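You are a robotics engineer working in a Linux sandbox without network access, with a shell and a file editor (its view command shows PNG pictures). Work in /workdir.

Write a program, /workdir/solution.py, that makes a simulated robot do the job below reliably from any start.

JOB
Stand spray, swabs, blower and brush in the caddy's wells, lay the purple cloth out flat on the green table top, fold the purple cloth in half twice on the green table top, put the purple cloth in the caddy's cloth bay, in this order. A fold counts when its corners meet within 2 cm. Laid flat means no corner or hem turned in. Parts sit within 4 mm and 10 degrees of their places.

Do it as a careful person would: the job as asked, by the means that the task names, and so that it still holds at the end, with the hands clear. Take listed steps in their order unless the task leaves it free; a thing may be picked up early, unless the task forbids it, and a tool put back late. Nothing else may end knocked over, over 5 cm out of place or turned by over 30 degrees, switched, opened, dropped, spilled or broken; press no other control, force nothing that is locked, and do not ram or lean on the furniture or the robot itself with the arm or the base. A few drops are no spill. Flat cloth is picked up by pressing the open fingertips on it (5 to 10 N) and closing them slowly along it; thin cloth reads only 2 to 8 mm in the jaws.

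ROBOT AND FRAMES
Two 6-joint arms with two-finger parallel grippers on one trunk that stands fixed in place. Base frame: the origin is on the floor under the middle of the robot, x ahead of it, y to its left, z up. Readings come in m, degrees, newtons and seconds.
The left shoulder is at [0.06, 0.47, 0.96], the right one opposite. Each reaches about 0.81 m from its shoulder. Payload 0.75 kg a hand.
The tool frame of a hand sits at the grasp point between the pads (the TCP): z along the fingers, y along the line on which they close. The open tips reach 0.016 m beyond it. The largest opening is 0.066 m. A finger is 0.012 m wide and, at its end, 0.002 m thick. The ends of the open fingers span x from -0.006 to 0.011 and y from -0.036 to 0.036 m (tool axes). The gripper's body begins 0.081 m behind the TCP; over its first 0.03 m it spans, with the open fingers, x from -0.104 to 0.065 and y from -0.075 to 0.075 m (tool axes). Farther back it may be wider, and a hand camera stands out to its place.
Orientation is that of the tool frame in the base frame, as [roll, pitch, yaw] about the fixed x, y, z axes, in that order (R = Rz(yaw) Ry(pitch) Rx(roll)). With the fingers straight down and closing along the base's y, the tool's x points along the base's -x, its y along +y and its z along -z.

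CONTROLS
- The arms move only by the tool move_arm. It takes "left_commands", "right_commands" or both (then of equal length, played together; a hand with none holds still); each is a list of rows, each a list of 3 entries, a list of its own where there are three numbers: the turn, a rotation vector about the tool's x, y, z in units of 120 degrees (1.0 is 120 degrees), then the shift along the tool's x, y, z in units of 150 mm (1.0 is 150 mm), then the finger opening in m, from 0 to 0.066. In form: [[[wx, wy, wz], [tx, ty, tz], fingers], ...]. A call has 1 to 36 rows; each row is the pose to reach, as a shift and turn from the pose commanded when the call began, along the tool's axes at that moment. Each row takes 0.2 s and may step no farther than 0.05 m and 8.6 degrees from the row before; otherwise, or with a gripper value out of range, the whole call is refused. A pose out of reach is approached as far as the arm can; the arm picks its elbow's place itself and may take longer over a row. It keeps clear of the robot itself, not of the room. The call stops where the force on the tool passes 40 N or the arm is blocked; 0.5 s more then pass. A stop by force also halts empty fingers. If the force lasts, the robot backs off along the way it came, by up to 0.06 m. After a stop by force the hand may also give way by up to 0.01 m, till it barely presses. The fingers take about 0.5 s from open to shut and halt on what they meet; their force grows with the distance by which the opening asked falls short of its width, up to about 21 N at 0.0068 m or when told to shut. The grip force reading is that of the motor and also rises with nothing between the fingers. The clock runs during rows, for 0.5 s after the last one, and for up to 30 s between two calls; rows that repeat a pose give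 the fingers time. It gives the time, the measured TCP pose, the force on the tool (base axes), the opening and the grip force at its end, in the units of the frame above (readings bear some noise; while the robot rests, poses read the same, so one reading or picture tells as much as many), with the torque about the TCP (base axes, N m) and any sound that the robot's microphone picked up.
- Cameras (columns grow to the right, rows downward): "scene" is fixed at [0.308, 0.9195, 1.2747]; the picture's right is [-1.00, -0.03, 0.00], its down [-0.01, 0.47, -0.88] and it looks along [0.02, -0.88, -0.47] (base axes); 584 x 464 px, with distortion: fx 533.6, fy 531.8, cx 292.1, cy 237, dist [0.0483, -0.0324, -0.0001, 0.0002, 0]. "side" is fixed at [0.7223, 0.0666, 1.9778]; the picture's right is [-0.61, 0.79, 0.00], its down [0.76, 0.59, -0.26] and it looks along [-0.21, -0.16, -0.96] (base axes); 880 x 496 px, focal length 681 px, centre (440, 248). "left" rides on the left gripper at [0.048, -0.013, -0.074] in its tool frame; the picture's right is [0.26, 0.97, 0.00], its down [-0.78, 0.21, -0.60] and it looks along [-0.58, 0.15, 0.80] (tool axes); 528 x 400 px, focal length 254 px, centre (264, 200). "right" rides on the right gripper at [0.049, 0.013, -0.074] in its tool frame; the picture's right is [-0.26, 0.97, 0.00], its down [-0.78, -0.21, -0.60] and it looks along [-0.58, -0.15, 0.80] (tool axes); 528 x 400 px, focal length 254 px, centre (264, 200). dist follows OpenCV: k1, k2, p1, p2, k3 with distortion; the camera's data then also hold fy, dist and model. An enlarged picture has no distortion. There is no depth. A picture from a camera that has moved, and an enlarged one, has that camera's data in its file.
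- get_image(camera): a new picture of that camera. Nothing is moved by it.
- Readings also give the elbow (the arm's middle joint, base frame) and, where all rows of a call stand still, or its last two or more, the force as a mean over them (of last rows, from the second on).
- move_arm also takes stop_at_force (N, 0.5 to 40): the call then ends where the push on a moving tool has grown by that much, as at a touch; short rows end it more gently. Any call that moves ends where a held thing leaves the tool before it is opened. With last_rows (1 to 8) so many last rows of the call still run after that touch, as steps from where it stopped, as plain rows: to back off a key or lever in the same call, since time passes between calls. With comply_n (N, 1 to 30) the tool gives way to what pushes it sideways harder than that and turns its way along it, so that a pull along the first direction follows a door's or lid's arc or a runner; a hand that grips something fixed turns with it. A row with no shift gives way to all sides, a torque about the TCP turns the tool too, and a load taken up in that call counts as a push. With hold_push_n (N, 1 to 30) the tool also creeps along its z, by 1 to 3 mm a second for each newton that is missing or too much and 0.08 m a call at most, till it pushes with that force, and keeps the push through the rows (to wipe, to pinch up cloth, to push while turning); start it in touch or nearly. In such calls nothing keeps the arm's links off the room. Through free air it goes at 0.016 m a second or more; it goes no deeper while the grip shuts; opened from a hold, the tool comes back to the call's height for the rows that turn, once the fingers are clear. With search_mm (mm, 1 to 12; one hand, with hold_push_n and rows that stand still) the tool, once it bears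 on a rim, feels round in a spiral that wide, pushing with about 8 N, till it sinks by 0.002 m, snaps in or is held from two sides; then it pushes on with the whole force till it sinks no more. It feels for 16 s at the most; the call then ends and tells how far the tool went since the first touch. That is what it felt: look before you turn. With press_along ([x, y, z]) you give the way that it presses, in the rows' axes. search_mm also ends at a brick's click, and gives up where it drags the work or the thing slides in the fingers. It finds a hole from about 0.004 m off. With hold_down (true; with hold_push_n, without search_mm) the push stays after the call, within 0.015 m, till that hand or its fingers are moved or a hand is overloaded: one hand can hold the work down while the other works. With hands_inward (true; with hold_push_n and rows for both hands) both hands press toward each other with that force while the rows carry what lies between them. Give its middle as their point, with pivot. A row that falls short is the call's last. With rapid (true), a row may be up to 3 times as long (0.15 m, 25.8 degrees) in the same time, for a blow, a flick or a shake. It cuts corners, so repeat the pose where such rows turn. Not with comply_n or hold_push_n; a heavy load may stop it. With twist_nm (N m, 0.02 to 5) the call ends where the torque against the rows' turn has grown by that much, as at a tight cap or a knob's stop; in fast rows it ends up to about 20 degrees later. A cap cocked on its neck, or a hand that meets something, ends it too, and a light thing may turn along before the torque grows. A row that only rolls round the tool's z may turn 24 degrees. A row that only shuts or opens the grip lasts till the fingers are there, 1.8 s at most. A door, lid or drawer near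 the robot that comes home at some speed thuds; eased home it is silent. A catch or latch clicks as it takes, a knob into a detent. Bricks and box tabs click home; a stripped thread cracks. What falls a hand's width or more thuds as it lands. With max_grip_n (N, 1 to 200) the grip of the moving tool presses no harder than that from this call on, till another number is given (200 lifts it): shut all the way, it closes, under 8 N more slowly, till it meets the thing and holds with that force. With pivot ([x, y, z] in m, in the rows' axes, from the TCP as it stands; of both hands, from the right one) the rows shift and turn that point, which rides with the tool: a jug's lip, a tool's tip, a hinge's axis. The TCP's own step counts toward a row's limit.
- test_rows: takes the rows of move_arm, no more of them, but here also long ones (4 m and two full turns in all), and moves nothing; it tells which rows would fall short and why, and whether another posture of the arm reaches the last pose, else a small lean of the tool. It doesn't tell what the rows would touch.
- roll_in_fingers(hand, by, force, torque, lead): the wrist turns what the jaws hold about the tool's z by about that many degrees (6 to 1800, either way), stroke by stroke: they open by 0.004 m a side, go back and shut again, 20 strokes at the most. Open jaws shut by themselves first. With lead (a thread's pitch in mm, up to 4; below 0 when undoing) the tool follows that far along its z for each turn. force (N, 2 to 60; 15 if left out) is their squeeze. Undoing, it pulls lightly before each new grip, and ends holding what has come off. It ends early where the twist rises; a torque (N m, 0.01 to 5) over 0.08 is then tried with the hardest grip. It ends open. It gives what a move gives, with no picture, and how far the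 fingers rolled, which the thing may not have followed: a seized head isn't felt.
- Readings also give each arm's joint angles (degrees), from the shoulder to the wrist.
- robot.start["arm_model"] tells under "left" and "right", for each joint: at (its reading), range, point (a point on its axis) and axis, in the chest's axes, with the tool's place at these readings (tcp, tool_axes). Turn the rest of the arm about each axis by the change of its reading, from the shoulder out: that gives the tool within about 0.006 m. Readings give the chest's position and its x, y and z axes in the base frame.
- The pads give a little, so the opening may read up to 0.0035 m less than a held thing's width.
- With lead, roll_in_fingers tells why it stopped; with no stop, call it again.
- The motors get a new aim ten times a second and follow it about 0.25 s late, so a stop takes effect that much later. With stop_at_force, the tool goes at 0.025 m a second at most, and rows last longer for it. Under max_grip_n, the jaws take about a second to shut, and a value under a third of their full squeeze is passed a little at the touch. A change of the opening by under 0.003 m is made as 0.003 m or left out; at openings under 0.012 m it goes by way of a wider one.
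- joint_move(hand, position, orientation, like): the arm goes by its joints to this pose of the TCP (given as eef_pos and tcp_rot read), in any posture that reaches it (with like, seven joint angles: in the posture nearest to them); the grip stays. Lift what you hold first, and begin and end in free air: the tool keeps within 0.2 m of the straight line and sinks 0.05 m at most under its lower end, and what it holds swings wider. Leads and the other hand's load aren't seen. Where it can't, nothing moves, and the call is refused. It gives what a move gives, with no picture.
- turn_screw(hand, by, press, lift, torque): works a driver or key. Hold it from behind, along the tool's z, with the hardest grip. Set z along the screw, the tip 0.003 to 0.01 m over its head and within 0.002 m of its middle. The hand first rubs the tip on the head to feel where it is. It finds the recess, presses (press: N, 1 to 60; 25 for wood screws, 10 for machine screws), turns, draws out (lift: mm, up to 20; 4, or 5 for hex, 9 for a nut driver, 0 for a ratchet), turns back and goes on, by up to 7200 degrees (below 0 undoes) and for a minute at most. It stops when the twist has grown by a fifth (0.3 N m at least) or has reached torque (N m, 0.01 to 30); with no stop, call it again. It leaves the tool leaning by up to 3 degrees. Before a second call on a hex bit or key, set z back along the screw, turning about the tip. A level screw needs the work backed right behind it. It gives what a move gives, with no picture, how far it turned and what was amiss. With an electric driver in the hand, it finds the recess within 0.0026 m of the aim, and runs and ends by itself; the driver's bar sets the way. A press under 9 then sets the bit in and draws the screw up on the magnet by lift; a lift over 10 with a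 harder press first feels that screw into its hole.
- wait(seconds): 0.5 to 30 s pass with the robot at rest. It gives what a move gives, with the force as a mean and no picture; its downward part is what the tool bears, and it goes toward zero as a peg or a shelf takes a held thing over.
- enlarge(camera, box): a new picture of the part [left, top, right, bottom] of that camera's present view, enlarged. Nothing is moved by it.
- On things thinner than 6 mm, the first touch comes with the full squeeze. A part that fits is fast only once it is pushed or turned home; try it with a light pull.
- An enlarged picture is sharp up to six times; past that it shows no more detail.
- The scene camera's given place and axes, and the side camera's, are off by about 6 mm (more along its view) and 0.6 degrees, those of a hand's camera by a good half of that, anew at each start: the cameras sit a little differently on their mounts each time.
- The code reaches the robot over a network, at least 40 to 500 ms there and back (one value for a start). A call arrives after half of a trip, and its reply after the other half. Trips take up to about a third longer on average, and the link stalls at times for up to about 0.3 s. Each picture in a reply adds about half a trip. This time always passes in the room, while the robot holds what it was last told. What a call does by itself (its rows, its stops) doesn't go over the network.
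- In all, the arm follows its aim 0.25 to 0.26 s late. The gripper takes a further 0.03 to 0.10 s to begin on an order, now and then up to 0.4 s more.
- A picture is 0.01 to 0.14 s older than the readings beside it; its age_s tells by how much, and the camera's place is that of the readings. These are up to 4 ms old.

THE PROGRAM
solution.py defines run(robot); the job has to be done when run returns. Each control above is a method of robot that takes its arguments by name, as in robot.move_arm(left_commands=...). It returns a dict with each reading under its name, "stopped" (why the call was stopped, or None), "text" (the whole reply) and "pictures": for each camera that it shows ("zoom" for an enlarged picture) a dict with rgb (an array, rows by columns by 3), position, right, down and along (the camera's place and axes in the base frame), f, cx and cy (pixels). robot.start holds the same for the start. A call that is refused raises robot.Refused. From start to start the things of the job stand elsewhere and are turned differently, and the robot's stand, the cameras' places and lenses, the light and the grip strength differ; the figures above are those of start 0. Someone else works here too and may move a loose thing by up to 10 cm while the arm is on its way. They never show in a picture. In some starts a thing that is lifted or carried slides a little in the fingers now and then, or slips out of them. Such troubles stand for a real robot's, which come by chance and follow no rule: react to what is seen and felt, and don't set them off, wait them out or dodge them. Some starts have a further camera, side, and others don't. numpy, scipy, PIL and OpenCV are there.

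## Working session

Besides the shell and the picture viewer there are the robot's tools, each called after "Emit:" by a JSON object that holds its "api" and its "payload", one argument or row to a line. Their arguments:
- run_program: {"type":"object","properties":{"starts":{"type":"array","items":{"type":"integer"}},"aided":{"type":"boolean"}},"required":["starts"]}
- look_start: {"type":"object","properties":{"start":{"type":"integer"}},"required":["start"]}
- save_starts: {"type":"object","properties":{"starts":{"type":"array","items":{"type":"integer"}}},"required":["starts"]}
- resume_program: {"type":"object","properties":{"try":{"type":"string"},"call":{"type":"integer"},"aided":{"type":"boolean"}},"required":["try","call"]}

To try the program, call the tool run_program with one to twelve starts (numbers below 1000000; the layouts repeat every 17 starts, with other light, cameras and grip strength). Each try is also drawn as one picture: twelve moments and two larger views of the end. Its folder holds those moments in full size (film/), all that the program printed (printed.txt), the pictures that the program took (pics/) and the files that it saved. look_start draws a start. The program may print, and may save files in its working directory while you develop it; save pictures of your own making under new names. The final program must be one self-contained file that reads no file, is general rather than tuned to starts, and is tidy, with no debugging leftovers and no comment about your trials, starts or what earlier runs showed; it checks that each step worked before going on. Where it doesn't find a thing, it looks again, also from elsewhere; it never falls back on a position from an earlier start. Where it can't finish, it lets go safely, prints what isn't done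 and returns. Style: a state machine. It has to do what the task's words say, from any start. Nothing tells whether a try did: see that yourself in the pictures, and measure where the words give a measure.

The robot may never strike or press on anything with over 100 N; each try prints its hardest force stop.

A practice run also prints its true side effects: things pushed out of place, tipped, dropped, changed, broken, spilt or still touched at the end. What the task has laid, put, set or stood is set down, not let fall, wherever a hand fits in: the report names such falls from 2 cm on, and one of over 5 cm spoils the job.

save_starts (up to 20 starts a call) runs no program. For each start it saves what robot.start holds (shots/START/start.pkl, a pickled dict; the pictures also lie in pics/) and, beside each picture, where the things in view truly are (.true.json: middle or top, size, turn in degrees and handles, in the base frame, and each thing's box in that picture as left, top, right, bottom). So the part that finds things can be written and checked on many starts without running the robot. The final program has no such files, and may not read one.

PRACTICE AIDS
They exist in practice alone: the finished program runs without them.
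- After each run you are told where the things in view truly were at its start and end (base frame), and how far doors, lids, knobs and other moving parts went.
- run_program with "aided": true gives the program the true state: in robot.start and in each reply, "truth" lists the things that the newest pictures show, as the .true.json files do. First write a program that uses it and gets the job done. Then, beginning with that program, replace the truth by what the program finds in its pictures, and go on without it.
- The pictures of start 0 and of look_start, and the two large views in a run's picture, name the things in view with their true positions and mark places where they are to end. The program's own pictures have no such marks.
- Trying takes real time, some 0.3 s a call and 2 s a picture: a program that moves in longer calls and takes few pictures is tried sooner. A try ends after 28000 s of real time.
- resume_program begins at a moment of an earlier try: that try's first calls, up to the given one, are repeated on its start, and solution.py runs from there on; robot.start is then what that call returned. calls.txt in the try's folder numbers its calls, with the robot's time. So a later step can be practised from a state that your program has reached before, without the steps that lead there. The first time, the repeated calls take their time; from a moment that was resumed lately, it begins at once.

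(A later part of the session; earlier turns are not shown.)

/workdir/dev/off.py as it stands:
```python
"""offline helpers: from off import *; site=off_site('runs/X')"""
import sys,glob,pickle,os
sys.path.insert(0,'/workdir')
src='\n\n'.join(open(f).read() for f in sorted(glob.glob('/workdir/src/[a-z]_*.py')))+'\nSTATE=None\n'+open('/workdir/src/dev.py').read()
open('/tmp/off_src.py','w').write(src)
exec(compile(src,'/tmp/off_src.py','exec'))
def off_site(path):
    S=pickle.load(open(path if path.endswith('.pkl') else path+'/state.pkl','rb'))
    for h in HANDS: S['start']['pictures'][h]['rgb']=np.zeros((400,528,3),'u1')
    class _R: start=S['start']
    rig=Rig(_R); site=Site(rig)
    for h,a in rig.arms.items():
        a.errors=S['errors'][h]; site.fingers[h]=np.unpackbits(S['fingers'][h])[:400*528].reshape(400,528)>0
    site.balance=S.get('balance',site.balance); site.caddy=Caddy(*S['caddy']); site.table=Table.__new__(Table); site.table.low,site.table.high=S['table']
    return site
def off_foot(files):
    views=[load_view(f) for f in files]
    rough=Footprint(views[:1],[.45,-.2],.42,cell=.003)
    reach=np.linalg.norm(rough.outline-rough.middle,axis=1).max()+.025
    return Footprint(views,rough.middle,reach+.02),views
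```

```bash
cd /workdir && cat src/d_stock.py; cat exp/full.py exp/var.py
```

```text
# ------------------------------------------------------------------ standing the things in their wells

class Stocker:
    """Finds the four things, picks them up and seats them."""

    GRIP_Z, BACK_OFF = 0.046, 0.1
    SLANTS = ((15, 0.34), (25, 0.36), (0, 0.34), (35, 0.42), (-15, 0.34))
    PAD = np.array([0.002, 0.0, 0.0])

    def __init__(self, site):
        self.site, self.rig, self.arms, self.things = site, site.rig, site.arms, site.things
        self.seated = []
        self.hand = self.held = None    # the hand that holds a thing, and the thing in that hand's frame
        self.looks = 0                  # how many pictures agree on how it is held

    # ---- looking

    def glance(self, target, asides=(0,)):
        """A slanting picture of a place on the table, by a hand that can get one; else None."""
        target = at(target, TABLE_Z + 0.03)
        for hand in [self.hand] if self.hand else HANDS if target[1] > -0.15 else HANDS[::-1]:
            for aside, (lean, distance) in itertools.product(asides, self.SLANTS):
                pose = self.site.viewpoint(hand, target, self.arms[hand].bearing(target) + aside, lean, distance)
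                if pose.p[0] > 0.15 and self.site.allows(hand, pose):
                    self.site.use(hand)
                    self.site.travel(hand, pose, opening=None if self.hand else OPEN)
                    self.site.views.append(self.site.look(hand))
                    return self.site.views[-1]
        return None

    def notice(self, view):
        """Takes note of the loose things that stand in a picture. Returns their names."""
        names = []
        for name in SHAPES:
            if name not in self.seated:
                known = self.things.get(name)
                thing = Evidence(name, [view]).standing(self.site.table, known and known.foot)
                if thing and (known is None or known.tilt < 1):
                    self.things[name] = thing
                    names.append(name)
        DEV.view("notice", view, caddy=self.site.caddy.place); DEV.things(self.site, names)  # DEV
        return names

    def lookouts(self):
        """Places to look at: first along the near edge, where most can be seen, then all over the table."""
        low, high = self.site.table.low, self.site.table.high
        ys = np.arange(high[1] - 0.1, low[1], -0.17)
        return ([(low[0] + 0.1, y) for y in ys[:4]] + [(low[0] + 0.28, y) for y in ys]
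                + [(low[0] + 0.1, y) for y in ys[4:]] + [(low[0] + 0.04, y - 0.08) for y in ys[:4]])

    def take_stock(self):
        for place in self.lookouts():
            view = self.glance(place)
            if view:
                self.notice(view)
            if len(self.things) == len(SHAPES):
                return

    def seek(self, name, near=None):
        """Looks for a thing until it is found, standing or lying."""
        places = self.lookouts()
        if near is not None:
            places = [near[:2]] + sorted(places, key=lambda place: norm(near[:2] - place))
        self.things.pop(name, None)
        for place in places:
            view = self.glance(place)
            if view is None:
                continue
            self.notice(view)
            guesses = list(filter(None, (self.things.pop(name, None), Evidence(name, [view]).lying(self.site.table))))
            if guesses:
                # from one side alone, a standing thing can look like a lying one
                view = self.glance(guesses[0].along(0.04), (60, -60, 40, -40, 20, -20, 0)) or view
                found = (list(filter(None, map(Evidence(name, [view]).again, guesses)))
                         or [guess for guess in guesses if guess.fit > 2 * Thing.SURE])
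                DEV.view("seek", view, caddy=self.site.caddy.place); DEV.show("   seek", [(round(t.fit, 2), round(t.tilt)) for t in guesses], [(round(t.fit, 2), round(t.tilt)) for t in found])  # DEV
                if found:
                    self.things[name] = max(found, key=lambda thing: thing.fit + 0.15 * (thing.tilt < 1))
                    return self.things[name]
        raise Trouble(f"the {name} was not found")

    def feel_and_see(self):
        """Looks at the held thing. Returns it as it is now, and the picture."""
        if self.arms[self.hand].width < 0.003:
            raise Trouble(f"the {self.held.name} is not in the hand")
        view = self.site.look(self.hand)
        hidden, view.hidden = view.hidden, np.zeros_like(view.hidden)
        found = Evidence(self.held.name, [view]).held(view.hand, self.held.moved(view.hand))
        if found.fit > 0.5 * Thing.SURE:
            now, ends = found.moved(view.hand.inverse()), np.array([0.0, 0.08])
            slid = np.linalg.norm(now.along(ends) - self.held.along(ends), axis=1).max() > 0.004
            self.looks = 1 if slid else self.looks + 1
            self.held = self.held.blended(now, 1 / min(self.looks, 4))
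        thing = self.held.moved(view.hand)
        DEV.view("held", view, caddy=self.site.caddy.place, thing=(found.name, found.foot, found.axis))  # DEV
        DEV.show("   held", round(found.fit, 2), self.looks, (self.held.along(self.GRIP_Z) * 1e3).round(1), self.held.axis.round(3), view.width)  # DEV
        view.hidden = hidden | ndimage.binary_dilation(thing.mask(view), iterations=2)
        return thing, view

    def follow_caddy(self, view, guess=None):
        """Notes how the caddy has shifted, and the seated things with it. Returns whether it was seen."""
        view = copy.copy(view)
        for name in self.things:
            view.hidden = view.hidden | ndimage.binary_dilation(self.things[name].mask(view), iterations=3)
        caddy = (guess or self.site.caddy).refit(view, [name for name in SHAPES if name not in self.seated])
        if caddy:
            self.site.caddy = caddy
            for name in self.seated:
                self.things[name] = Thing(name, caddy.well(name, Caddy.FLOOR_Z))
        return caddy is not None

    def find_caddy_again(self):
        was = self.site.caddy.pose.p
        for offset in ((0, 0.03), (-0.06, -0.06), (0, 0.12), (0.06, -0.1)):
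            view = self.glance(was[:2] + offset)
            caddy = view and Caddy.search([view])
            if caddy and self.follow_caddy(view, caddy) and self.follow_caddy(view):
                DEV.show("   caddy again", self.site.caddy.place)  # DEV
                return
        raise Trouble("the caddy is not to be seen")

    # ---- planning

    def room(self, pose, opening, but=None):
        skin = pose.point(hand_skin(opening))
        return min(self.site.room(skin, but), skin[:, 2].min() - TABLE_Z + 0.005)

    def backed_off(self, pose, by=BACK_OFF):
        return pose.shifted(-by * pose.R[:, 2])

    def within_reach(self, hand, pose):
        return self.site.allows(hand, pose.shifted(-0.008 * UP), pose.shifted(0.07 * UP), self.backed_off(pose))

    def upright_at(self, hand, held, foot):
        """The best pose in which the hand has the held thing upright at `foot`, or None."""
        opening, bearing, options = 2 * held.shape.r.max() + 0.01, self.arms[hand].bearing(foot), []
        for yaw in np.arange(-165, 166, 15):
            R = spin(bearing + yaw) @ swing(FINGERS_DOWN @ held.axis, UP) @ FINGERS_DOWN
            pose = Pose(foot - R @ held.foot, R)
            room = min(self.room(self.backed_off(pose, by).shifted(0.004 * UP), opening, held.name)
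                       for by in (0, 0.03, 0.06))
            if room > 0.003:
                options.append(((yaw / 45) ** 2 + (max(0.014 - room, 0) / 0.004) ** 2, pose))
        options.sort(key=lambda option: option[0])
        return next((pose for _, pose in options if self.within_reach(hand, pose)), None)

    def grasps(self, hand, thing):
        """The grasps of a thing that the hand has room and reach for, the best first."""
        point, options = thing.along(self.GRIP_Z), []
        bearing = self.arms[hand].bearing(point)
        if thing.tilt < 45:
            ways = [(((lean - 10) / 20) ** 2 + (yaw / 60) ** 2, hand_axes(bearing + yaw, lean))
                    for lean in (0, 10, 20, 30, 38) for yaw in np.arange(-105, 106, 15)]
        else:
            foot = heading(-thing.axis)
            ways = [(((lean - 40) / 6) ** 2 + (wrap(yaw - bearing) / 90) ** 2, hand_axes(yaw, lean, foot))
                    for lean in (46, 40, 34, 28, 15, 0, -15, -30) for yaw in (foot, foot + 180)]
        for cost, R in ways:
            pose = Pose(point - R @ self.PAD, R)
            too_low = TABLE_Z + 0.005 - pose.point(hand_skin(OPEN))[:, 2].min()
            pose = self.backed_off(pose, max(too_low, 0) / -R[2, 2])
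            room = min(self.room(self.backed_off(pose, by), OPEN, thing.name) for by in (0, 0.03, 0.06, 0.1))
            if room > 0.006 and too_low < 0.014:
                options.append((cost + (max(0.025 - room, 0) / 0.008) ** 2, pose))
        options.sort(key=lambda option: option[0])
        return (pose for _, pose in options if self.within_reach(hand, pose))

    def free_spots(self, name, near):
        """Bare places on the table that the left hand reaches with ease, the nearest first."""
        table, ring = self.site.table, np.r_[[[0, 0]], 0.045 * direction(np.arange(0, 360, 30)).T]
        xs, ys = (np.arange(low + 0.06, high - 0.06, 0.025) for low, high in zip(table.low, table.high))
        spots = np.array([(x, y) for x in xs for y in ys
                          if 0.3 < norm(self.arms["left"].shoulder[:2] - (x, y)) < 0.585])
        around = np.concatenate([spots[:, None] + ring, np.full((len(spots), len(ring), 1), TABLE_Z)], 2)
        bare = np.max([view.sample(is_green(view.rgb) & ~view.hidden, around) for view in self.site.views], 0) > 0.5
        rooms = {i: self.site.room(at(spots[i], TABLE_Z + 0.02)[None], name) for i in np.nonzero(bare.all(1))[0]}
        order = sorted(rooms, key=lambda i: norm(spots[i] - near[:2]) + 6 * max(0.1 - rooms[i], 0))
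        return [at(spots[i], TABLE_Z) for i in order if rooms[i] > 0.045]

    def fit_to_seat(self, hand, held):
        """The pose in which the thing, held like this, is in its well; None if it cannot be put in so."""
        if hand == "left" and -held.axis[2] > np.cos(np.radians(27)) and abs(held.along(self.GRIP_Z)[0]) < 0.024:
            return self.upright_at(hand, held, self.site.caddy.well(held.name, Caddy.FLOOR_Z))
        return None

    def fit_to_stand(self, hand, held, near):
        """The pose in which the thing, held like this, stands on a free spot; None if there is none."""
        if -held.axis[2] > np.cos(np.radians(64)):
            spots = [spot for spot in self.free_spots(held.name, near) if norm(spot - self.arms[hand].shoulder) < 0.78]
            return next(filter(None, (self.upright_at(hand, held, spot) for spot in spots[:24:2])), None)
        return None

    def fit_to_lay(self, hand, held, near):
        """The pose in which the thing lies on a free spot, its foot away from the left shoulder; or None."""
        level = swing(FINGERS_DOWN @ held.axis, at(FINGERS_DOWN @ held.axis, 0)) @ FINGERS_DOWN
        for spot in self.free_spots(held.name, near)[:24]:
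            R = spin(self.arms["left"].bearing(spot) - heading(-level @ held.axis)) @ level
            pose = Pose(spot + UP * held.shape.radii[6] - R @ held.along(self.GRIP_Z), R)
            if self.site.room(pose.point(held.skin()), held.name) > 0.03 and self.within_reach(hand, pose):
                return pose
        return None

    def plan_pick(self, thing):
        """A hand and a grasp: to seat the thing at once, else to stand it nearer, else to lay it better."""
        purposes = (self.fit_to_seat,
                    lambda hand, held: self.fit_to_stand(hand, held, thing.foot),
                    lambda hand, held: thing.tilt > 45 and self.fit_to_lay(hand, held, thing.foot))
        for purpose in purposes:
            for hand in HANDS:
                tried = set()
                for grasp in self.grasps(hand, thing):
                    held = thing.moved(grasp.inverse())
                    if round(held.axis[0], 1) not in tried and purpose(hand, held):
                        return hand, grasp
                    tried.add(round(held.axis[0], 1))
        raise Trouble(f"no hand can take the {thing.name}")

    # ---- handling

    def pick(self, hand, name, grasp):
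        """Takes a thing with the planned grasp. Returns False if it has meanwhile gone from there."""
        site, arm, thing = self.site, self.arms[hand], self.things[name]
        site.use(hand)
        site.travel(hand, self.backed_off(grasp), opening=OPEN)
        view = site.look(hand)
        self.notice(view)
        found = Evidence(name, [view]).again(thing)
        if found is None:
            return False
        grasp = grasp.shifted(at(found.along(self.GRIP_Z) - thing.along(self.GRIP_Z), 0))
        if min(self.room(self.backed_off(grasp, by), OPEN, name) for by in (0, 0.03, 0.06)) < 0.002:
            return False
        grip = grasp.local(found.along(self.GRIP_Z))
        arm.aim = arm.read
        site.move(hand, self.backed_off(grasp, 0.085), grasp, step=0.025)
        for corrections_left in (2, 1, 0):
            view = site.look(hand)
            found = Evidence(name, [view]).again(found)
            DEV.view("around", view, caddy=self.site.caddy.place); DEV.show("   around", found and (round(found.fit, 2), (view.hand.local(found.along(self.GRIP_Z)) * 1e3).round(1)))  # DEV
            if found is None:
                site.move(hand, self.backed_off(grasp), step=0.025)
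                return False
            miss = found.along(self.GRIP_Z) - view.hand.point(grip)
            if norm(miss) < 0.003 or not corrections_left:
                break
            aim = self.rig.aimed(hand).shifted(miss)
            site.move(hand, self.backed_off(aim, 0.025), aim, step=0.025)
        self.rig.set_fingers({hand: 0.0}, rows=3)
        held = found.moved(arm.pose.inverse())
        self.hand, self.held, self.looks = hand, Thing(name, held.foot * [1, 0, 1], held.axis * [1, 0, 1]), 1
        del self.things[name]
        self.feel_and_see()
        self.lift(0.025)
        return True

    def lift(self, height):
        """Raises the held thing until all of it is this high over the table, even if it slides meanwhile."""
        for _ in range(3):
            here = self.rig.aimed(self.hand)
            short = TABLE_Z + height - self.arms[self.hand].pose.point(self.held.skin())[:, 2].min()
            if short < 0.008:
                return
            self.site.move(self.hand, self.arms[self.hand].drawn_in(here.shifted(UP * short)), step=0.02)
            self.feel_and_see()

    def carry(self, goal):
        """Brings the hand over a pose, with its load no higher than it has to be."""
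        hand, arm = self.hand, self.arms[self.hand]
        skin = np.r_[hand_skin(arm.width), self.held.skin()]

        def raised(pose, height):
            lowest = pose.point(self.held.skin())[:, 2].min()
            return arm.drawn_in(pose.shifted(UP * (TABLE_Z + height - lowest)))

        for height in (0.03, 0.06, 0.09, 0.14):
            ends = raised(self.rig.aimed(hand), height), raised(goal, height)
            swept = [arm.between(*ends, share).point(skin) for share in np.linspace(0, 1, 25)]
            if min(min(self.site.room(points), points[:, 2].min() - TABLE_Z) for points in swept) > 0.02:
                break
        self.lift(height)
        self.site.move(hand, raised(goal, height), step=0.03)

    def aim_at(self, thing, foot):
        """Brings the held thing upright to `foot`; the last bit is always the same way down, against play."""
        upright = swing(thing.axis, UP) if thing.tilt > 1.5 else np.eye(3)
        here = self.rig.aimed(self.hand)
        pose = Pose(foot - upright @ thing.foot, upright) @ here
        way = [pose.shifted(by) for by in (0.02 * UP + 0.004 * pose.R[:, 1], 0.016 * UP, 0 * UP)]
        if thing.foot[2] < foot[2] + 0.004:
            way.insert(0, here.shifted(0.012 * UP))
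        self.site.move(self.hand, *way, step=0.012)

    def press_down(self, depth):
        """Lets the hand sink by so much, or until it bears on something. Returns how far it sank."""
        arm = self.arms[self.hand]
        top = arm.pose.p[2]
        for _ in range(4):
            was = arm.pose.p[2]
            self.rig.send({self.hand: [(arm.aim, 0.0)] * 14}, hold_push_n=3, press_along=(-UP @ arm.aim.R).tolist())
            if top - arm.pose.p[2] > depth or was - arm.pose.p[2] < 0.006:
                break
        return top - arm.pose.p[2]

    def seat(self):
        """Lowers the held thing into its well, watching both. Returns False if it has to be brought anew."""
        name, unseen, misses, aims = self.held.name, 0, 0, 0
        while misses < 5:
            thing, view = self.feel_and_see()
            unseen = 0 if self.follow_caddy(view) else unseen + 1
            well = self.site.caddy.well(name)
            aim = well + (0, 1.5, -1.5, 3, -3)[misses] * 0.001 * unit(at(well - view.pose.p, 0))
            miss, height = norm((thing.foot - aim)[:2]), thing.foot[2] - well[2]
            DEV.show("   seat", unseen, ((thing.foot - well) * 1e3).round(1), round(thing.tilt, 1), DEV.offset(name))  # DEV
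            if unseen > 1 or thing.tilt > 12 or aims > 12:
                self.site.move(self.hand, self.rig.aimed(self.hand).shifted(0.04 * UP), step=0.02)
                if unseen:
                    self.find_caddy_again()
                return False
            if height < 0.009 and thing.tilt < 3 and miss < 0.0008 + 0.00015 * aims:
                sank = self.press_down(height + 0.016)
                DEV.show("   pressed", round(sank * 1e3, 1), round((height - sank) * 1e3, 1), DEV.offset(name))  # DEV
                if height - sank < -0.011:
                    return True
                misses, aims = misses + 1, 0
                self.site.move(self.hand, self.rig.aimed(self.hand).shifted((0.025 + sank) * UP), step=0.012)
            else:
                self.aim_at(thing, aim + 0.004 * UP)
                aims += 1
        return False

    def set_down(self, goal):
        """Puts the held thing on the table, the hand at about this pose."""
        self.carry(goal)
        standing = abs((goal.R @ self.held.axis)[2]) > 0.8
        foot = goal.point(self.held.foot)
        for _ in range(3 if standing else 0):
            thing, _ = self.feel_and_see()
            if thing.tilt < 3 and thing.foot[2] < TABLE_Z + 0.012:
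                break
            self.aim_at(thing, foot + 0.006 * UP)
        self.press_down(0.1)
        self.let_go()

    def let_go(self):
        hand, arm = self.hand, self.arms[self.hand]
        thing = self.held.moved(arm.pose)
        self.rig.set_fingers({hand: 2 * thing.shape.r.max() + 0.012}, rows=3)
        self.hand = self.held = None
        self.things[thing.name] = thing
        self.site.move(hand, arm.drawn_in(self.backed_off(self.rig.aimed(hand), 0.115)), step=0.025)
        self.rig.set_fingers({hand: OPEN})
        arm.aim = arm.read

    def is_seated(self, name, view):
        """Whether the picture shows the thing upright on the floor of its well."""
        self.follow_caddy(view)
        floor = self.site.caddy.well(name, Caddy.FLOOR_Z)
        thing = Evidence(name, [view]).upright([floor[:2]], floor[2])
        DEV.view("seated", view, caddy=self.site.caddy.place); DEV.show("   seated?", round(thing.fit, 2), ((thing.along(0.06) - floor - 0.06 * UP) * 1e3).round(1), round(thing.tilt, 1), DEV.offset(name))  # DEV
        return thing.fit > 0.75 * Thing.SURE and norm((thing.foot - floor)[:2]) < 0.006
MINUTES=50
def print(*a,**k):
    with open('log.txt','a') as f: _bi.print(*a,file=f)
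def dev_job(robot):
    robot=Spy(robot); DEV.attach(robot); DEV.t0=_time.time(); DEV.deadline=DEV.t0+60*MINUTES; DEV.trail=[]
    DEV.fixed={c:dict({k:v for k,v in p.items() if k!='rgb'},shape=p['rgb'].shape[:2]) for c,p in robot.start['pictures'].items()}
    return robot,Job(robot)
def dev_state_hook(job,state):
    site=job.site
    if site.table is not None:
        DEV.centre=np.array([(site.table.low[0]+site.table.high[0])/2-.03,site.caddy.pose.p[1]-.36,.74])
        if state.__name__=='inspect' and 'inspect' not in DEV.trail: DEV.keep('state',dev_state(site))
    DEV.trail.append(state.__name__)
    print(state.__name__,job.name or '','call',DEV.calls,'t',DEV.time,'real %.1f'%((_time.time()-DEV.t0)/60))
DEV.state=dev_state_hook
def run(robot):
    robot,job=dev_job(robot); end='done'
    try: job.run(job.survey)
    except GiveUp as e: end='GIVEUP %s'%e
    except TimeUp: end='TIMEUP'
    except Exception: end='CRASH'; print(_tb.format_exc())
    cloth=[s for s in DEV.trail if s in('spread','smooth','fold','stow','recover','fetch','give_up')]
    _bi.print(end,len(job.stocker.seated),' '.join(cloth),'calls',DEV.calls,'real %.0f'%((_time.time()-DEV.t0)/60)); print('END',end)
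_full_run=run
def run(robot):
    k=int(abs(robot.start['pictures']['scene']['position'][0])*1e4)
    ClothHands.GAP=(.04,.032)[k%2]; Folder.BITE=(.03,.022)[k//2%2]
    print('VARIANT',ClothHands.GAP,Folder.BITE); _bi.print('V',ClothHands.GAP,Folder.BITE,end=' ')
    _full_run(robot)
```

```bash
cd /workdir && cat exp/q0.py exp/T.py exp/q4.py exp/q6.py; cat src/dev.py
```

```text
def q_setup(robot):
    robot=Spy(robot); site=dev_site(robot); DEV.t0=_time.time()
    for n in SHAPES: site.things[n]=Thing(n,site.caddy.well(n,Caddy.FLOOR_Z))
    H=ClothHands(site); F=Folder(Spreader(H)); robot.get_image(camera='scene')
    C=DEV.mine(site,DEV.truth['purple cloth']['own_corners'])
    return robot,site,H,F,C
def q_true(site):
    return (DEV.mine(site,DEV.truth['purple cloth']['own_corners'])*1e3-[0,0,740]).round().astype(int).tolist()
def q_close(site,hand,tag,r=.045):
    a=site.arms[hand]; t=a.pose.tip
    v=site.look(hand,t+np.array([[r,r,0],[-r,-r,0],[r,-r,0],[-r,r,0]])*.75)
    DEV.save(tag,np.clip(v.rgb*1.4,0,255)); print('  ',tag,'w %.4f'%a.width,(t*1e3-[0,0,740]).round(1),'slope %.3f'%a.pose.R[2,1],a.force,q_true(site))
TR=[(.043,0,0),(.066,-4,0),(.066,4,0),(.043,-7,.003),(.043,7,-.003),(.066,0,.003)]
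def run(robot):
    robot,site,H,F,C=q_setup(robot); print(T,q_true(site)); S=F.spreader
    sh=Sheet.__new__(Sheet); sh.corners=DEV.mine(site,np.array([[.623,-.148,0],[.617,.003,0],[.302,-.008,0],[.305,-.165,0]]))[:,:2]+(T.get('dx',0),0)
    gap=T['gap']; poses=F.grips(F.across(sh,1,T.get('insets',(.02,.024))),gap)
    def tell(tag):
        robot.get_image(camera='scene'); D=np.array(q_true(site))-(C*1e3-[0,0,740]).round().astype(int)
        print(tag,'w',[a.width for a in H.arms.values()],'F',[a.squeeze for a in H.arms.values()],'z',[float(round(a.pose.tip[2]*1e3-740,1)) for a in H.arms.values()],'near T/B',D[0],D[3],'far',D[1],D[2],'top',DEV.truth['purple cloth']['top_z'])
    H.make_way()
    for hand,pose in zip(HANDS,poses):
        H.touch(hand,pose,gap,T.get('push',H.PUSH),.002); H.even_out(hand,pose.R[2,1],T.get('push',H.PUSH))
    for w in T['steps']:
        if w=='h': H.hover(*HANDS); continue
        elif isinstance(w,str): site.rig.set_fingers(dict.fromkeys(HANDS,0.0),rows=1,max_grip_n=float(w[1:]))
        elif w>.014: H.gather(w,(0,0))
        else: site.rig.set_fingers(dict.fromkeys(HANDS,w),rows=1)
        if w!=T['steps'][0]: tell(w)
    H.rise(.02,*HANDS); tell('up2')
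    goal=np.array([max(S.edge,Site.STAND_X+.04)+.068,S.lane]); H.holds=lambda hand: True
    F.carry([(goal+(left,0),-90,h) for left,h in F.DESCENT])
    DEV.snap('end'); C=np.array(q_true(site)); print(C.tolist(),sorted(int(round(norm(a-b))) for a,b in itertools.combinations(C,2)))
    print('real %.1f'%((_time.time()-DEV.t0)/60))
def run(robot):
    robot,site,H,F,C=q_setup(robot)
    sh=Sheet.__new__(Sheet); sh.corners=DEV.mine(site,np.array([[.623,-.148,0],[.617,.003,0],[.302,-.008,0],[.305,-.165,0]]))[:,:2]
    poses=F.grips(F.across(sh,1,(.02,.024)),.06); H.make_way()
    for hand,pose,push in TR(poses):
        arm=site.arms[hand]; ax=unit(np.cross(pose.R[:,1],UP))
        H.touch(hand,tip_pose(pose.tip,turn(.03*ax)@pose.R),.06,push,.01); print(hand,push)
        for by in [0]+[-.01]*9+[.01]*8:
            if by: H.bear(hand,[(tip_pose(arm.aim.tip,turn(by*ax)@arm.aim.R),.06)],push)
            tq=np.array(site.rig.reply[hand+'_ft_torque']); tq=tq+np.cross(arm.pose.p-arm.pose.tip,arm.force)
            print('  cmd %.3f slope %.4f z %.1f x %.1f tq %.2f'%(site.rig.aimed(hand).R[2,1],arm.pose.R[2,1],arm.pose.tip[2]*1e3-740,arm.pose.tip[0]*1e3,tq@ax),arm.force)
        H.rise(.05,hand); print('real %.1f'%((_time.time()-DEV.t0)/60))
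import time as _time, builtins as _bi, traceback as _tb
class TimeUp(BaseException): pass
import pickle as _pickle, base64 as _b64, zlib as _zlib
np.set_printoptions(precision=4, suppress=True, linewidth=220)
class _Dev:
    def __init__(s): s.calls=0; s.time=0; s.truth={}; s.n=0; s.log=[]; s.t=0
    def attach(s, robot):
        s.robot=robot; s.fixed=None
        for t in robot.start.get('truth',[]): s.truth[t['name']]=t
    def show(s,*a): print(*a, flush=True)
    def snap(s, tag, cam='side', centre=None, half=0.33):
        p=s.fixed.get(cam)
        if p is None: return
        v=View(dict(p,rgb=np.zeros((1,1,3),'u1'))); H,W=p['shape']
        c=np.array(centre if centre is not None else s.centre)
        q=v.project(np.array([c+[a*half*.75,b*half*.75,z] for a in(-1,1) for b in(-1,1) for z in ((0,) if cam=='side' else (0,.3))]))
        lo=np.clip(q.min(0),0,[W,H]); hi=np.clip(q.max(0),0,[W,H])
        r=s.robot.enlarge(camera=cam,box=[int(lo[0]),int(lo[1]),int(hi[0]),int(hi[1])])
        for t in r.get('truth',[]): s.truth[t['name']]=t
        z=View(r['pictures']['zoom']); im=z.rgb
        if cam=='side':
            g=np.linspace(half,-half,440); im=z.sample(im,np.stack(np.broadcast_arrays(c[0]+g[:,None],c[1]+g[None],.745),-1))
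        else: im=cv2.resize(im,(556,440))
        s.save(tag,im)
        t=s.truth.get('purple cloth')
        if t and 'truth' in r: print('  snap',s.n-1,tag,np.array(t['own_corners']).tolist(),t['lies_open'],t['top_z'],{k:v for k,v in t.items() if k not in('name','centre','corners','top_z','own_corners','lies_open','box')})
    def save(s,tag,im):
        cv2.imwrite('d%03d_%s.png'%(s.n,tag),np.clip(im,0,255).astype('u1')[...,::-1] if im.ndim==3 else np.clip(im,0,255).astype('u1')); s.n+=1
    def view(s,tag,v,**extra):
        d=dict(png=cv2.imencode('.png',v.rgb)[1],p=v.pose.p,R=v.pose.R,f=v.f,centre=v.centre,hidden=np.packbits(v.hidden),truth=dict(s.truth),**extra)
        if hasattr(v,'hand'): d.update(hp=v.hand.p,hR=v.hand.R,q=v.q,width=v.width,arm=v.arm.name,rp=v.read.p,rR=v.read.R,balance=getattr(v,'balance',None))
        s.t+=1; s.keep('v%03d_%s'%(s.t,tag),d)
    def keep(s,name,obj):
        open(name+'.pkl','wb').write(_pickle.dumps(obj))
DEV=_Dev()
def dev_state(site):
    st=site.rig.robot.start if not hasattr(site,'start0') else site.start0
    st0={k:v for k,v in st.items() if k not in('pictures','text')}; st0['pictures']={c:dict({k:v for k,v in p.items() if k!='rgb'},shape=p['rgb'].shape[:2] if 'shape' not in p else p['shape'],rgb=np.zeros((1,1,3),'u1')) for c,p in st['pictures'].items()}
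    return dict(start=st0,errors={h:a.errors for h,a in site.arms.items()},caddy=site.caddy.place,table=(site.table.low,site.table.high),fingers={h:np.packbits(m) for h,m in site.fingers.items()},balance=site.balance)
def dev_site(robot):
    """A surveyed Site: from the embedded state when resuming, else by surveying."""
    DEV.attach(robot)
    if STATE is None or robot.start.get('time_s',1)==0:
        DEV.fixed={c:dict({k:v for k,v in p.items() if k!='rgb'},shape=p['rgb'].shape[:2]) for c,p in robot.start['pictures'].items()}
        site=Site(Rig(robot)); site.survey(); DEV.keep('state',dev_state(site))
    else:
        here=np.array(robot.get_image(camera='scene')['pictures']['scene']['position']); now=robot.start
        S=min(_pickle.loads(_zlib.decompress(_b64.b64decode(STATE))),key=lambda S:norm(S['start']['pictures']['scene']['position']-here))
        for h in HANDS: S['start']['pictures'][h]['rgb']=np.zeros((400,528,3),'u1')
        class _R: start=S['start']
        rig=Rig(_R); rig.robot=robot
        if 'left_eef_pos' not in now: now=robot.wait(seconds=.5)
        rig.note(now); site=Site(rig); site.start0=S['start']; DEV.fixed=S['start']['pictures']
        for h,a in rig.arms.items():
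            a.errors=S['errors'][h]; a.aim=a.read; a.opening=OPEN if a.width>.06 else (0.0 if now[h+'_finger_force']>3 or a.width<.008 else a.width)
            site.fingers[h]=np.unpackbits(S['fingers'][h])[:400*528].reshape(400,528)>0
        site.balance=S.get('balance',site.balance); site.caddy=Caddy(*S['caddy']); site.table=Table.__new__(Table); site.table.low,site.table.high=S['table']; DEV.keep('state',S)
    DEV.centre=np.array([(site.table.low[0]+site.table.high[0])/2-.03,site.caddy.pose.p[1]-.44,.74])
    return site
def load_view(path):
    d=_pickle.load(open(path,'rb')); v=View.__new__(View); v.rgb=cv2.imdecode(d['png'],1); v.pose=Pose(d['p'],d['R']); v.f=d['f']; v.centre=d['centre']
    H,W=v.rgb.shape[:2]; v.hidden=np.unpackbits(d['hidden'])[:H*W].reshape(H,W)>0; v.d=d
    v.balance=d.get('balance'); v.balance=np.ones(3,'f') if v.balance is None else v.balance; v.paints=None
    if 'hp' in d: v.hand=Pose(d['hp'],d['hR']); v.q=d['q']; v.width=d['width']; v.read=Pose(d['rp'],d['rR'])
    return v
def dev_foot(tag,fp,site=None,marks=(),size=440):
    im=np.clip(np.where(fp.seen[0][...,None],fp.pictures[0],np.where(fp.seen[-1][...,None],fp.pictures[-1],fp.pictures[len(fp.pictures)//2]))*1.25,0,255).astype('u1').copy()
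    px=lambda p:tuple(np.round((np.asarray(p)[:2]-fp.origin)/fp.cell).astype(int))
    if fp.found:
        for p,b in list(zip(fp.outline,fp.blur))[::2]: cv2.circle(im,px(p),1,(255,255,255) if b<.003 else (255,128,0) if b<.006 else (255,0,0),-1)
    if site is not None and 'purple cloth' in DEV.truth:
        for p in DEV.mine(site,DEV.truth['purple cloth']['own_corners']): cv2.circle(im,px(p),5,(255,255,0),1)
    for a,b in marks: cv2.arrowedLine(im,px(a),px(b),(0,255,255),2,tipLength=.1)
    im=np.ascontiguousarray(im.transpose(1,0,2)[::-1,::-1]); n=im.shape[0]
    for c in (fp.corners if fp.found else []):
        q=n-1-np.array(px(c.tip))[::-1]; cv2.putText(im,'%d'%(c.quality*100),tuple(int(t) for t in q-[6,4]),0,.5,(255,40,40),2 if c.quality>.2 else 1)
    DEV.save(tag,cv2.resize(im,(size,size),interpolation=cv2.INTER_AREA))
def _mine(site,p):
    if 'yellow cleaning caddy' in DEV.truth: c=DEV.truth['yellow cleaning caddy']['centre']
    else: c=np.round((site.caddy.place[:2]-[0,.04])/.05)*.05+[0,.04]
    return site.caddy.pose.point(np.array(p)-[c[0],c[1],.74])
DEV.mine=_mine; DEV.foot=dev_foot
TN={'spray':'blue spray bottle','swabs':'white swab pot','blower':'red dust blower','brush':'dusting brush'}
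class Spy:
    def __init__(s,r): s.r=r; s.start=r.start; s.Refused=r.Refused; s.n=0
    def __getattr__(s,n):
        f=getattr(s.r,n)
        def g(**k):
            if _time.time()>getattr(DEV,'deadline',1e18): raise TimeUp()
            o=f(**k); s.n+=1; DEV.calls=s.n
            if isinstance(o,dict):
                for t in o.get('truth',[]) or []: DEV.truth[t['name']]=t
                DEV.time=o.get('time_s',getattr(DEV,'time',0))
                snd=[l for l in o.get('text','').splitlines() if 'sound' in l or 'heard' in l]
                if o.get('stopped') or snd: print('   !!',n,str(o.get('stopped'))[:110],snd)
            return o
        return g
def _things(site,names):
    o=[]
    for n in names:
        t=DEV.truth.get(TN[n]); th=site.things[n]
        o.append('%s %.2f %s'%(n,th.fit,((th.along(th.shape.height/2)-DEV.mine(site,t['centre']))*1e3).round().astype(int) if t else th.foot.round(3)))
    print('   notice',' | '.join(o))
def _offset(n):
    t=DEV.truth.get(TN[n]); c=DEV.truth.get('yellow cleaning caddy')
    if not t or not c: return ''
    w=Caddy(*c['centre'][:2],np.radians(c['yaw']+90)).well(n)
    return 'true %s %s'%(((np.array(t['centre'])-[0,0,SHAPES[n].height/2]-w)*1e3).round().astype(int),t['tilt'])
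DEV.things=_things; DEV.offset=_offset

def _scanned(site,fp,views,tag='scan'):
    for v in views: DEV.view(tag,v,caddy=site.caddy.place,table=(site.table.low,site.table.high))
    t=DEV.truth.get('purple cloth'); DEV.foot(tag,fp,site)
    if not fp.found: print('   scan: nothing'); return
    print('   %s d%03d area %.2f'%(tag,DEV.n-1,fp.area/CLOTH_SIDE**2),'' if not len(fp.unseen) else 'PART%d'%len(fp.unseen),*([] if not t else ['open',t['lies_open'],(DEV.mine(site,t['own_corners'])*1e3-[0,0,740]).round().astype(int).tolist()]))
def _which(site,c):
    t=DEV.truth.get('purple cloth')
    if not t: return 'q%.2f'%c.quality
    d=np.linalg.norm(DEV.mine(site,t['own_corners'])[:,:2]-c.tip,axis=1); return '#%d+%d q%.2f'%(d.argmin(),d.min()*1e3,c.quality)
DEV.scanned=_scanned; DEV.which=_which

def _sheet(site,s):
    t=DEV.truth.get('purple cloth'); r=lambda a:(np.array(a)*1e3).round().astype(int).tolist()
    if s.fill>.85 and s.sides.min()>.12: print('     sheet',r(s.sides),'fill %.2f'%s.fill,'lacks',r(s.lacks),'raised',r(s.raised),'at',r(s.corners[s.corners.sum(1).argmin()]),*([] if not t else ['pairs',sorted(r([norm(np.subtract(a,b)) for a,b in itertools.combinations(t['own_corners'],2)]))]))
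def _way(F,way):
    if not getattr(DEV,'ways',0): return
    for pair in way: print('     ',*['%s y%4.0f l%3.0f %s%s'%((p.tip*1e3-[0,0,740]).round().astype(int),lean_and_yaw(p.R)[1],np.degrees(norm(lean_and_yaw(p.R)[0])),'' if F.hands.clear(p,0.) else 'HIT',''if F.site.allows(h,p,opening=0.,margin=1.4) else 'FAR') for h,p in zip(HANDS,pair)],'' if F.hands.apart(*pair) else 'CLASH')
DEV.sheet=_sheet; DEV.way=_way
```

```bash
cd /workdir && cat dev/t_wrist.py dev/t_sheet.py; grep -n -A40 "check_bay" runs/084_start30/log.txt | tail -60 | cut -c1-200
```

```text
import sys; sys.path.insert(0,'/workdir/dev')
from t_spread import *
def fake2(site,tag=None):
    def send(rows,**o):
        for n,l in rows.items():
            a=site.arms[n]; qs=[a.q]
            for p,_ in l:
                for _i in range(2):
                    q=a.solve(a.correction(a.q)@p,a.q); a.q=a.q if q is None else q
                qs.append(a.q)
            a.aim,a.opening=l[-1]; a.read=a.aim; a.width=.0025 if a.opening==0 else a.opening
            qs=np.degrees(qs); jump=abs(np.diff(qs,axis=0)).max()
            if qs[:,4].min()<20 or abs(qs[:,3]).max()>70 or jump>15:
                fr=[f.name for f in _tb.extract_stack()[2:-2]]
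                print('     W',n,'/'.join(fr[-4:]),'pitch>=%.0f roll<=%.0f jump %.0f'%(qs[:,4].min(),abs(qs[:,3]).max(),jump),qs[0].round(),qs[-1].round())
        return None
    site.rig.send=send; DEV.fixed={}
import traceback as _tb
if __name__=='__main__':
  for k in map(int,sys.argv[2:]):
   for span in eval(sys.argv[1]):
    site=layout(k); fake2(site); H=ClothHands(site); S=Spreader(H); H.stretch=lambda:span; H.middle=np.zeros(2); ang=0
    print('==== layout',k,span,site.table.low,site.caddy.place); t=time.time()
    o=np.array([S.edge+.03,S.wall-.03]); done=[]
    sh,lay=S.shift,S.lay
    def shift(c,m): sh(c,m); done.append(m)
    def lay2(*a): lay(*a); done.append(None)
    S.shift,S.lay=shift,lay2
    try:
        for _ in range(4):
            S.open_out(square(site,o,ang))
            if done[-1] is None: break
            o=o+done[-1][:2]; ang+=done[-1][2]
        site.use('right'); print('  right',np.degrees(site.arms['right'].q).round(),H.middle)
        site.travel('right',H.overhead('right',H.middle,np.array([-.35,0]),.5),opening=OPEN); print('  right',np.degrees(site.arms['right'].q).round())
    except Trouble as e: print('TROUBLE',e)
import sys; sys.path.insert(0,'/workdir/dev')
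from off import *
for run in sys.argv[1:]:
    fs=sorted(glob.glob('/workdir/runs/%s/v*_scan.pkl'%run))
    for i in range(0,len(fs)-2,3):
        fp,views=off_foot(fs[i:i+3])
        if fp.area>.6*CLOTH_SIDE**2: fp=Footprint(fp.registered_views(),fp.middle,len(fp.mask)*.0005)
        s=Sheet(fp); t=views[-1].d['truth'].get('purple cloth')
        print(run,i//3,'area %.2f fill %.2f'%(fp.area/CLOTH_SIDE**2,s.fill),'sides',(s.sides*1e3).round(),'lacks',(s.lacks*1e3).round(),'raised',(s.raised*1e3).round(1))
        if t:
            T=np.array(t['own_corners']); j=[np.linalg.norm(T[:,:2]-c,axis=1).argmin() for c in s.corners]
            print('      open',t['lies_open'],'true dist',(np.linalg.norm(T[j,:2]-s.corners,axis=1)*1e3).round(),'z',((T[j,2]-.74)*1e3).round())
166:check_bay  call 381 t 727.3 real 36.2
167-   scan d024 area 0.26  open 0.26 [[631, 72, 12], [579, 31, 19], [573, 35, 17], [611, 49, 13]]
168-     sheet [178, 151, 155, 168] fill 0.96 lacks [31, -3, 1, -1] raised [2, 1, 4, 10] at [472, 40] pairs [7, 30, 37, 41, 67, 69]
169-   beyond bay -0.0010 [0.5565 0.1914 0.0007]
170-check_wells  call 389 t 742.1 real 36.6
171-   seated? 0.3 [10.4  7.9 -3.8] 0.0 true [  1  -1 -18] 0
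172-   seated? 0.37 [ 0.7 -0.8  0.6] 0.0 true [  1  -1 -18] 0
173-   seated? 0.65 [0.4 0.1 1. ] 0.0 true [  0  -1 -18] 0
174-   seated? 0.35 [-0.4  2.8 -3.6] 0.0 true [  0   1 -18] 0
175-   seated? 0.12 [ 3.6  0.4 -2.1] 0.0 true [  1  -1 -18] 0
176-   seated? 0.0 [0. 0. 0.] 0.0 true [  1  -1 -18] 0
177-   seated? 0.35 [ 4.7 -5.  -5.6] 0.0 true [  1  -1 -18] 0
178-next_thing  call 397 t 754.4 real 36.8
179-seek spray call 397 t 754.4 real 36.8
180-   notice 
181-   notice 
182-   notice 
183-   notice 
184-   notice 
185-   notice 
186-   notice 
187-   notice 
188-   notice 
189-   notice 
190-   !! move_arm stopped in row 4 (right hand): the force on the tool passed its limit at 40 N (the readings are from after the []
191-trouble: the right hand was stopped on its way (stopped in row 4 (right hand): the force on the tool passed its limit at 40 N (the readings are from after the stop); the commanded pose is now the 
192-recover spray call 421 t 786.2 real 37.5
193-seek spray call 421 t 786.2 real 37.5
194-   notice 
195-   notice 
196-   notice 
197-   notice 
198-   notice 
199-   notice 
200-   notice 
201-   notice 
202-   notice 
203-   notice 
204-   !! move_arm stopped in row 4 (right hand): the force on the tool passed its limit at 41 N (the readings are from after the []
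205-trouble: the right hand was stopped on its way (stopped in row 4 (right hand): the force on the tool passed its limit at 41 N (the readings are from after the stop); the commanded pose is now the 
206-recover spray call 446 t 819.0 real 38.2
```

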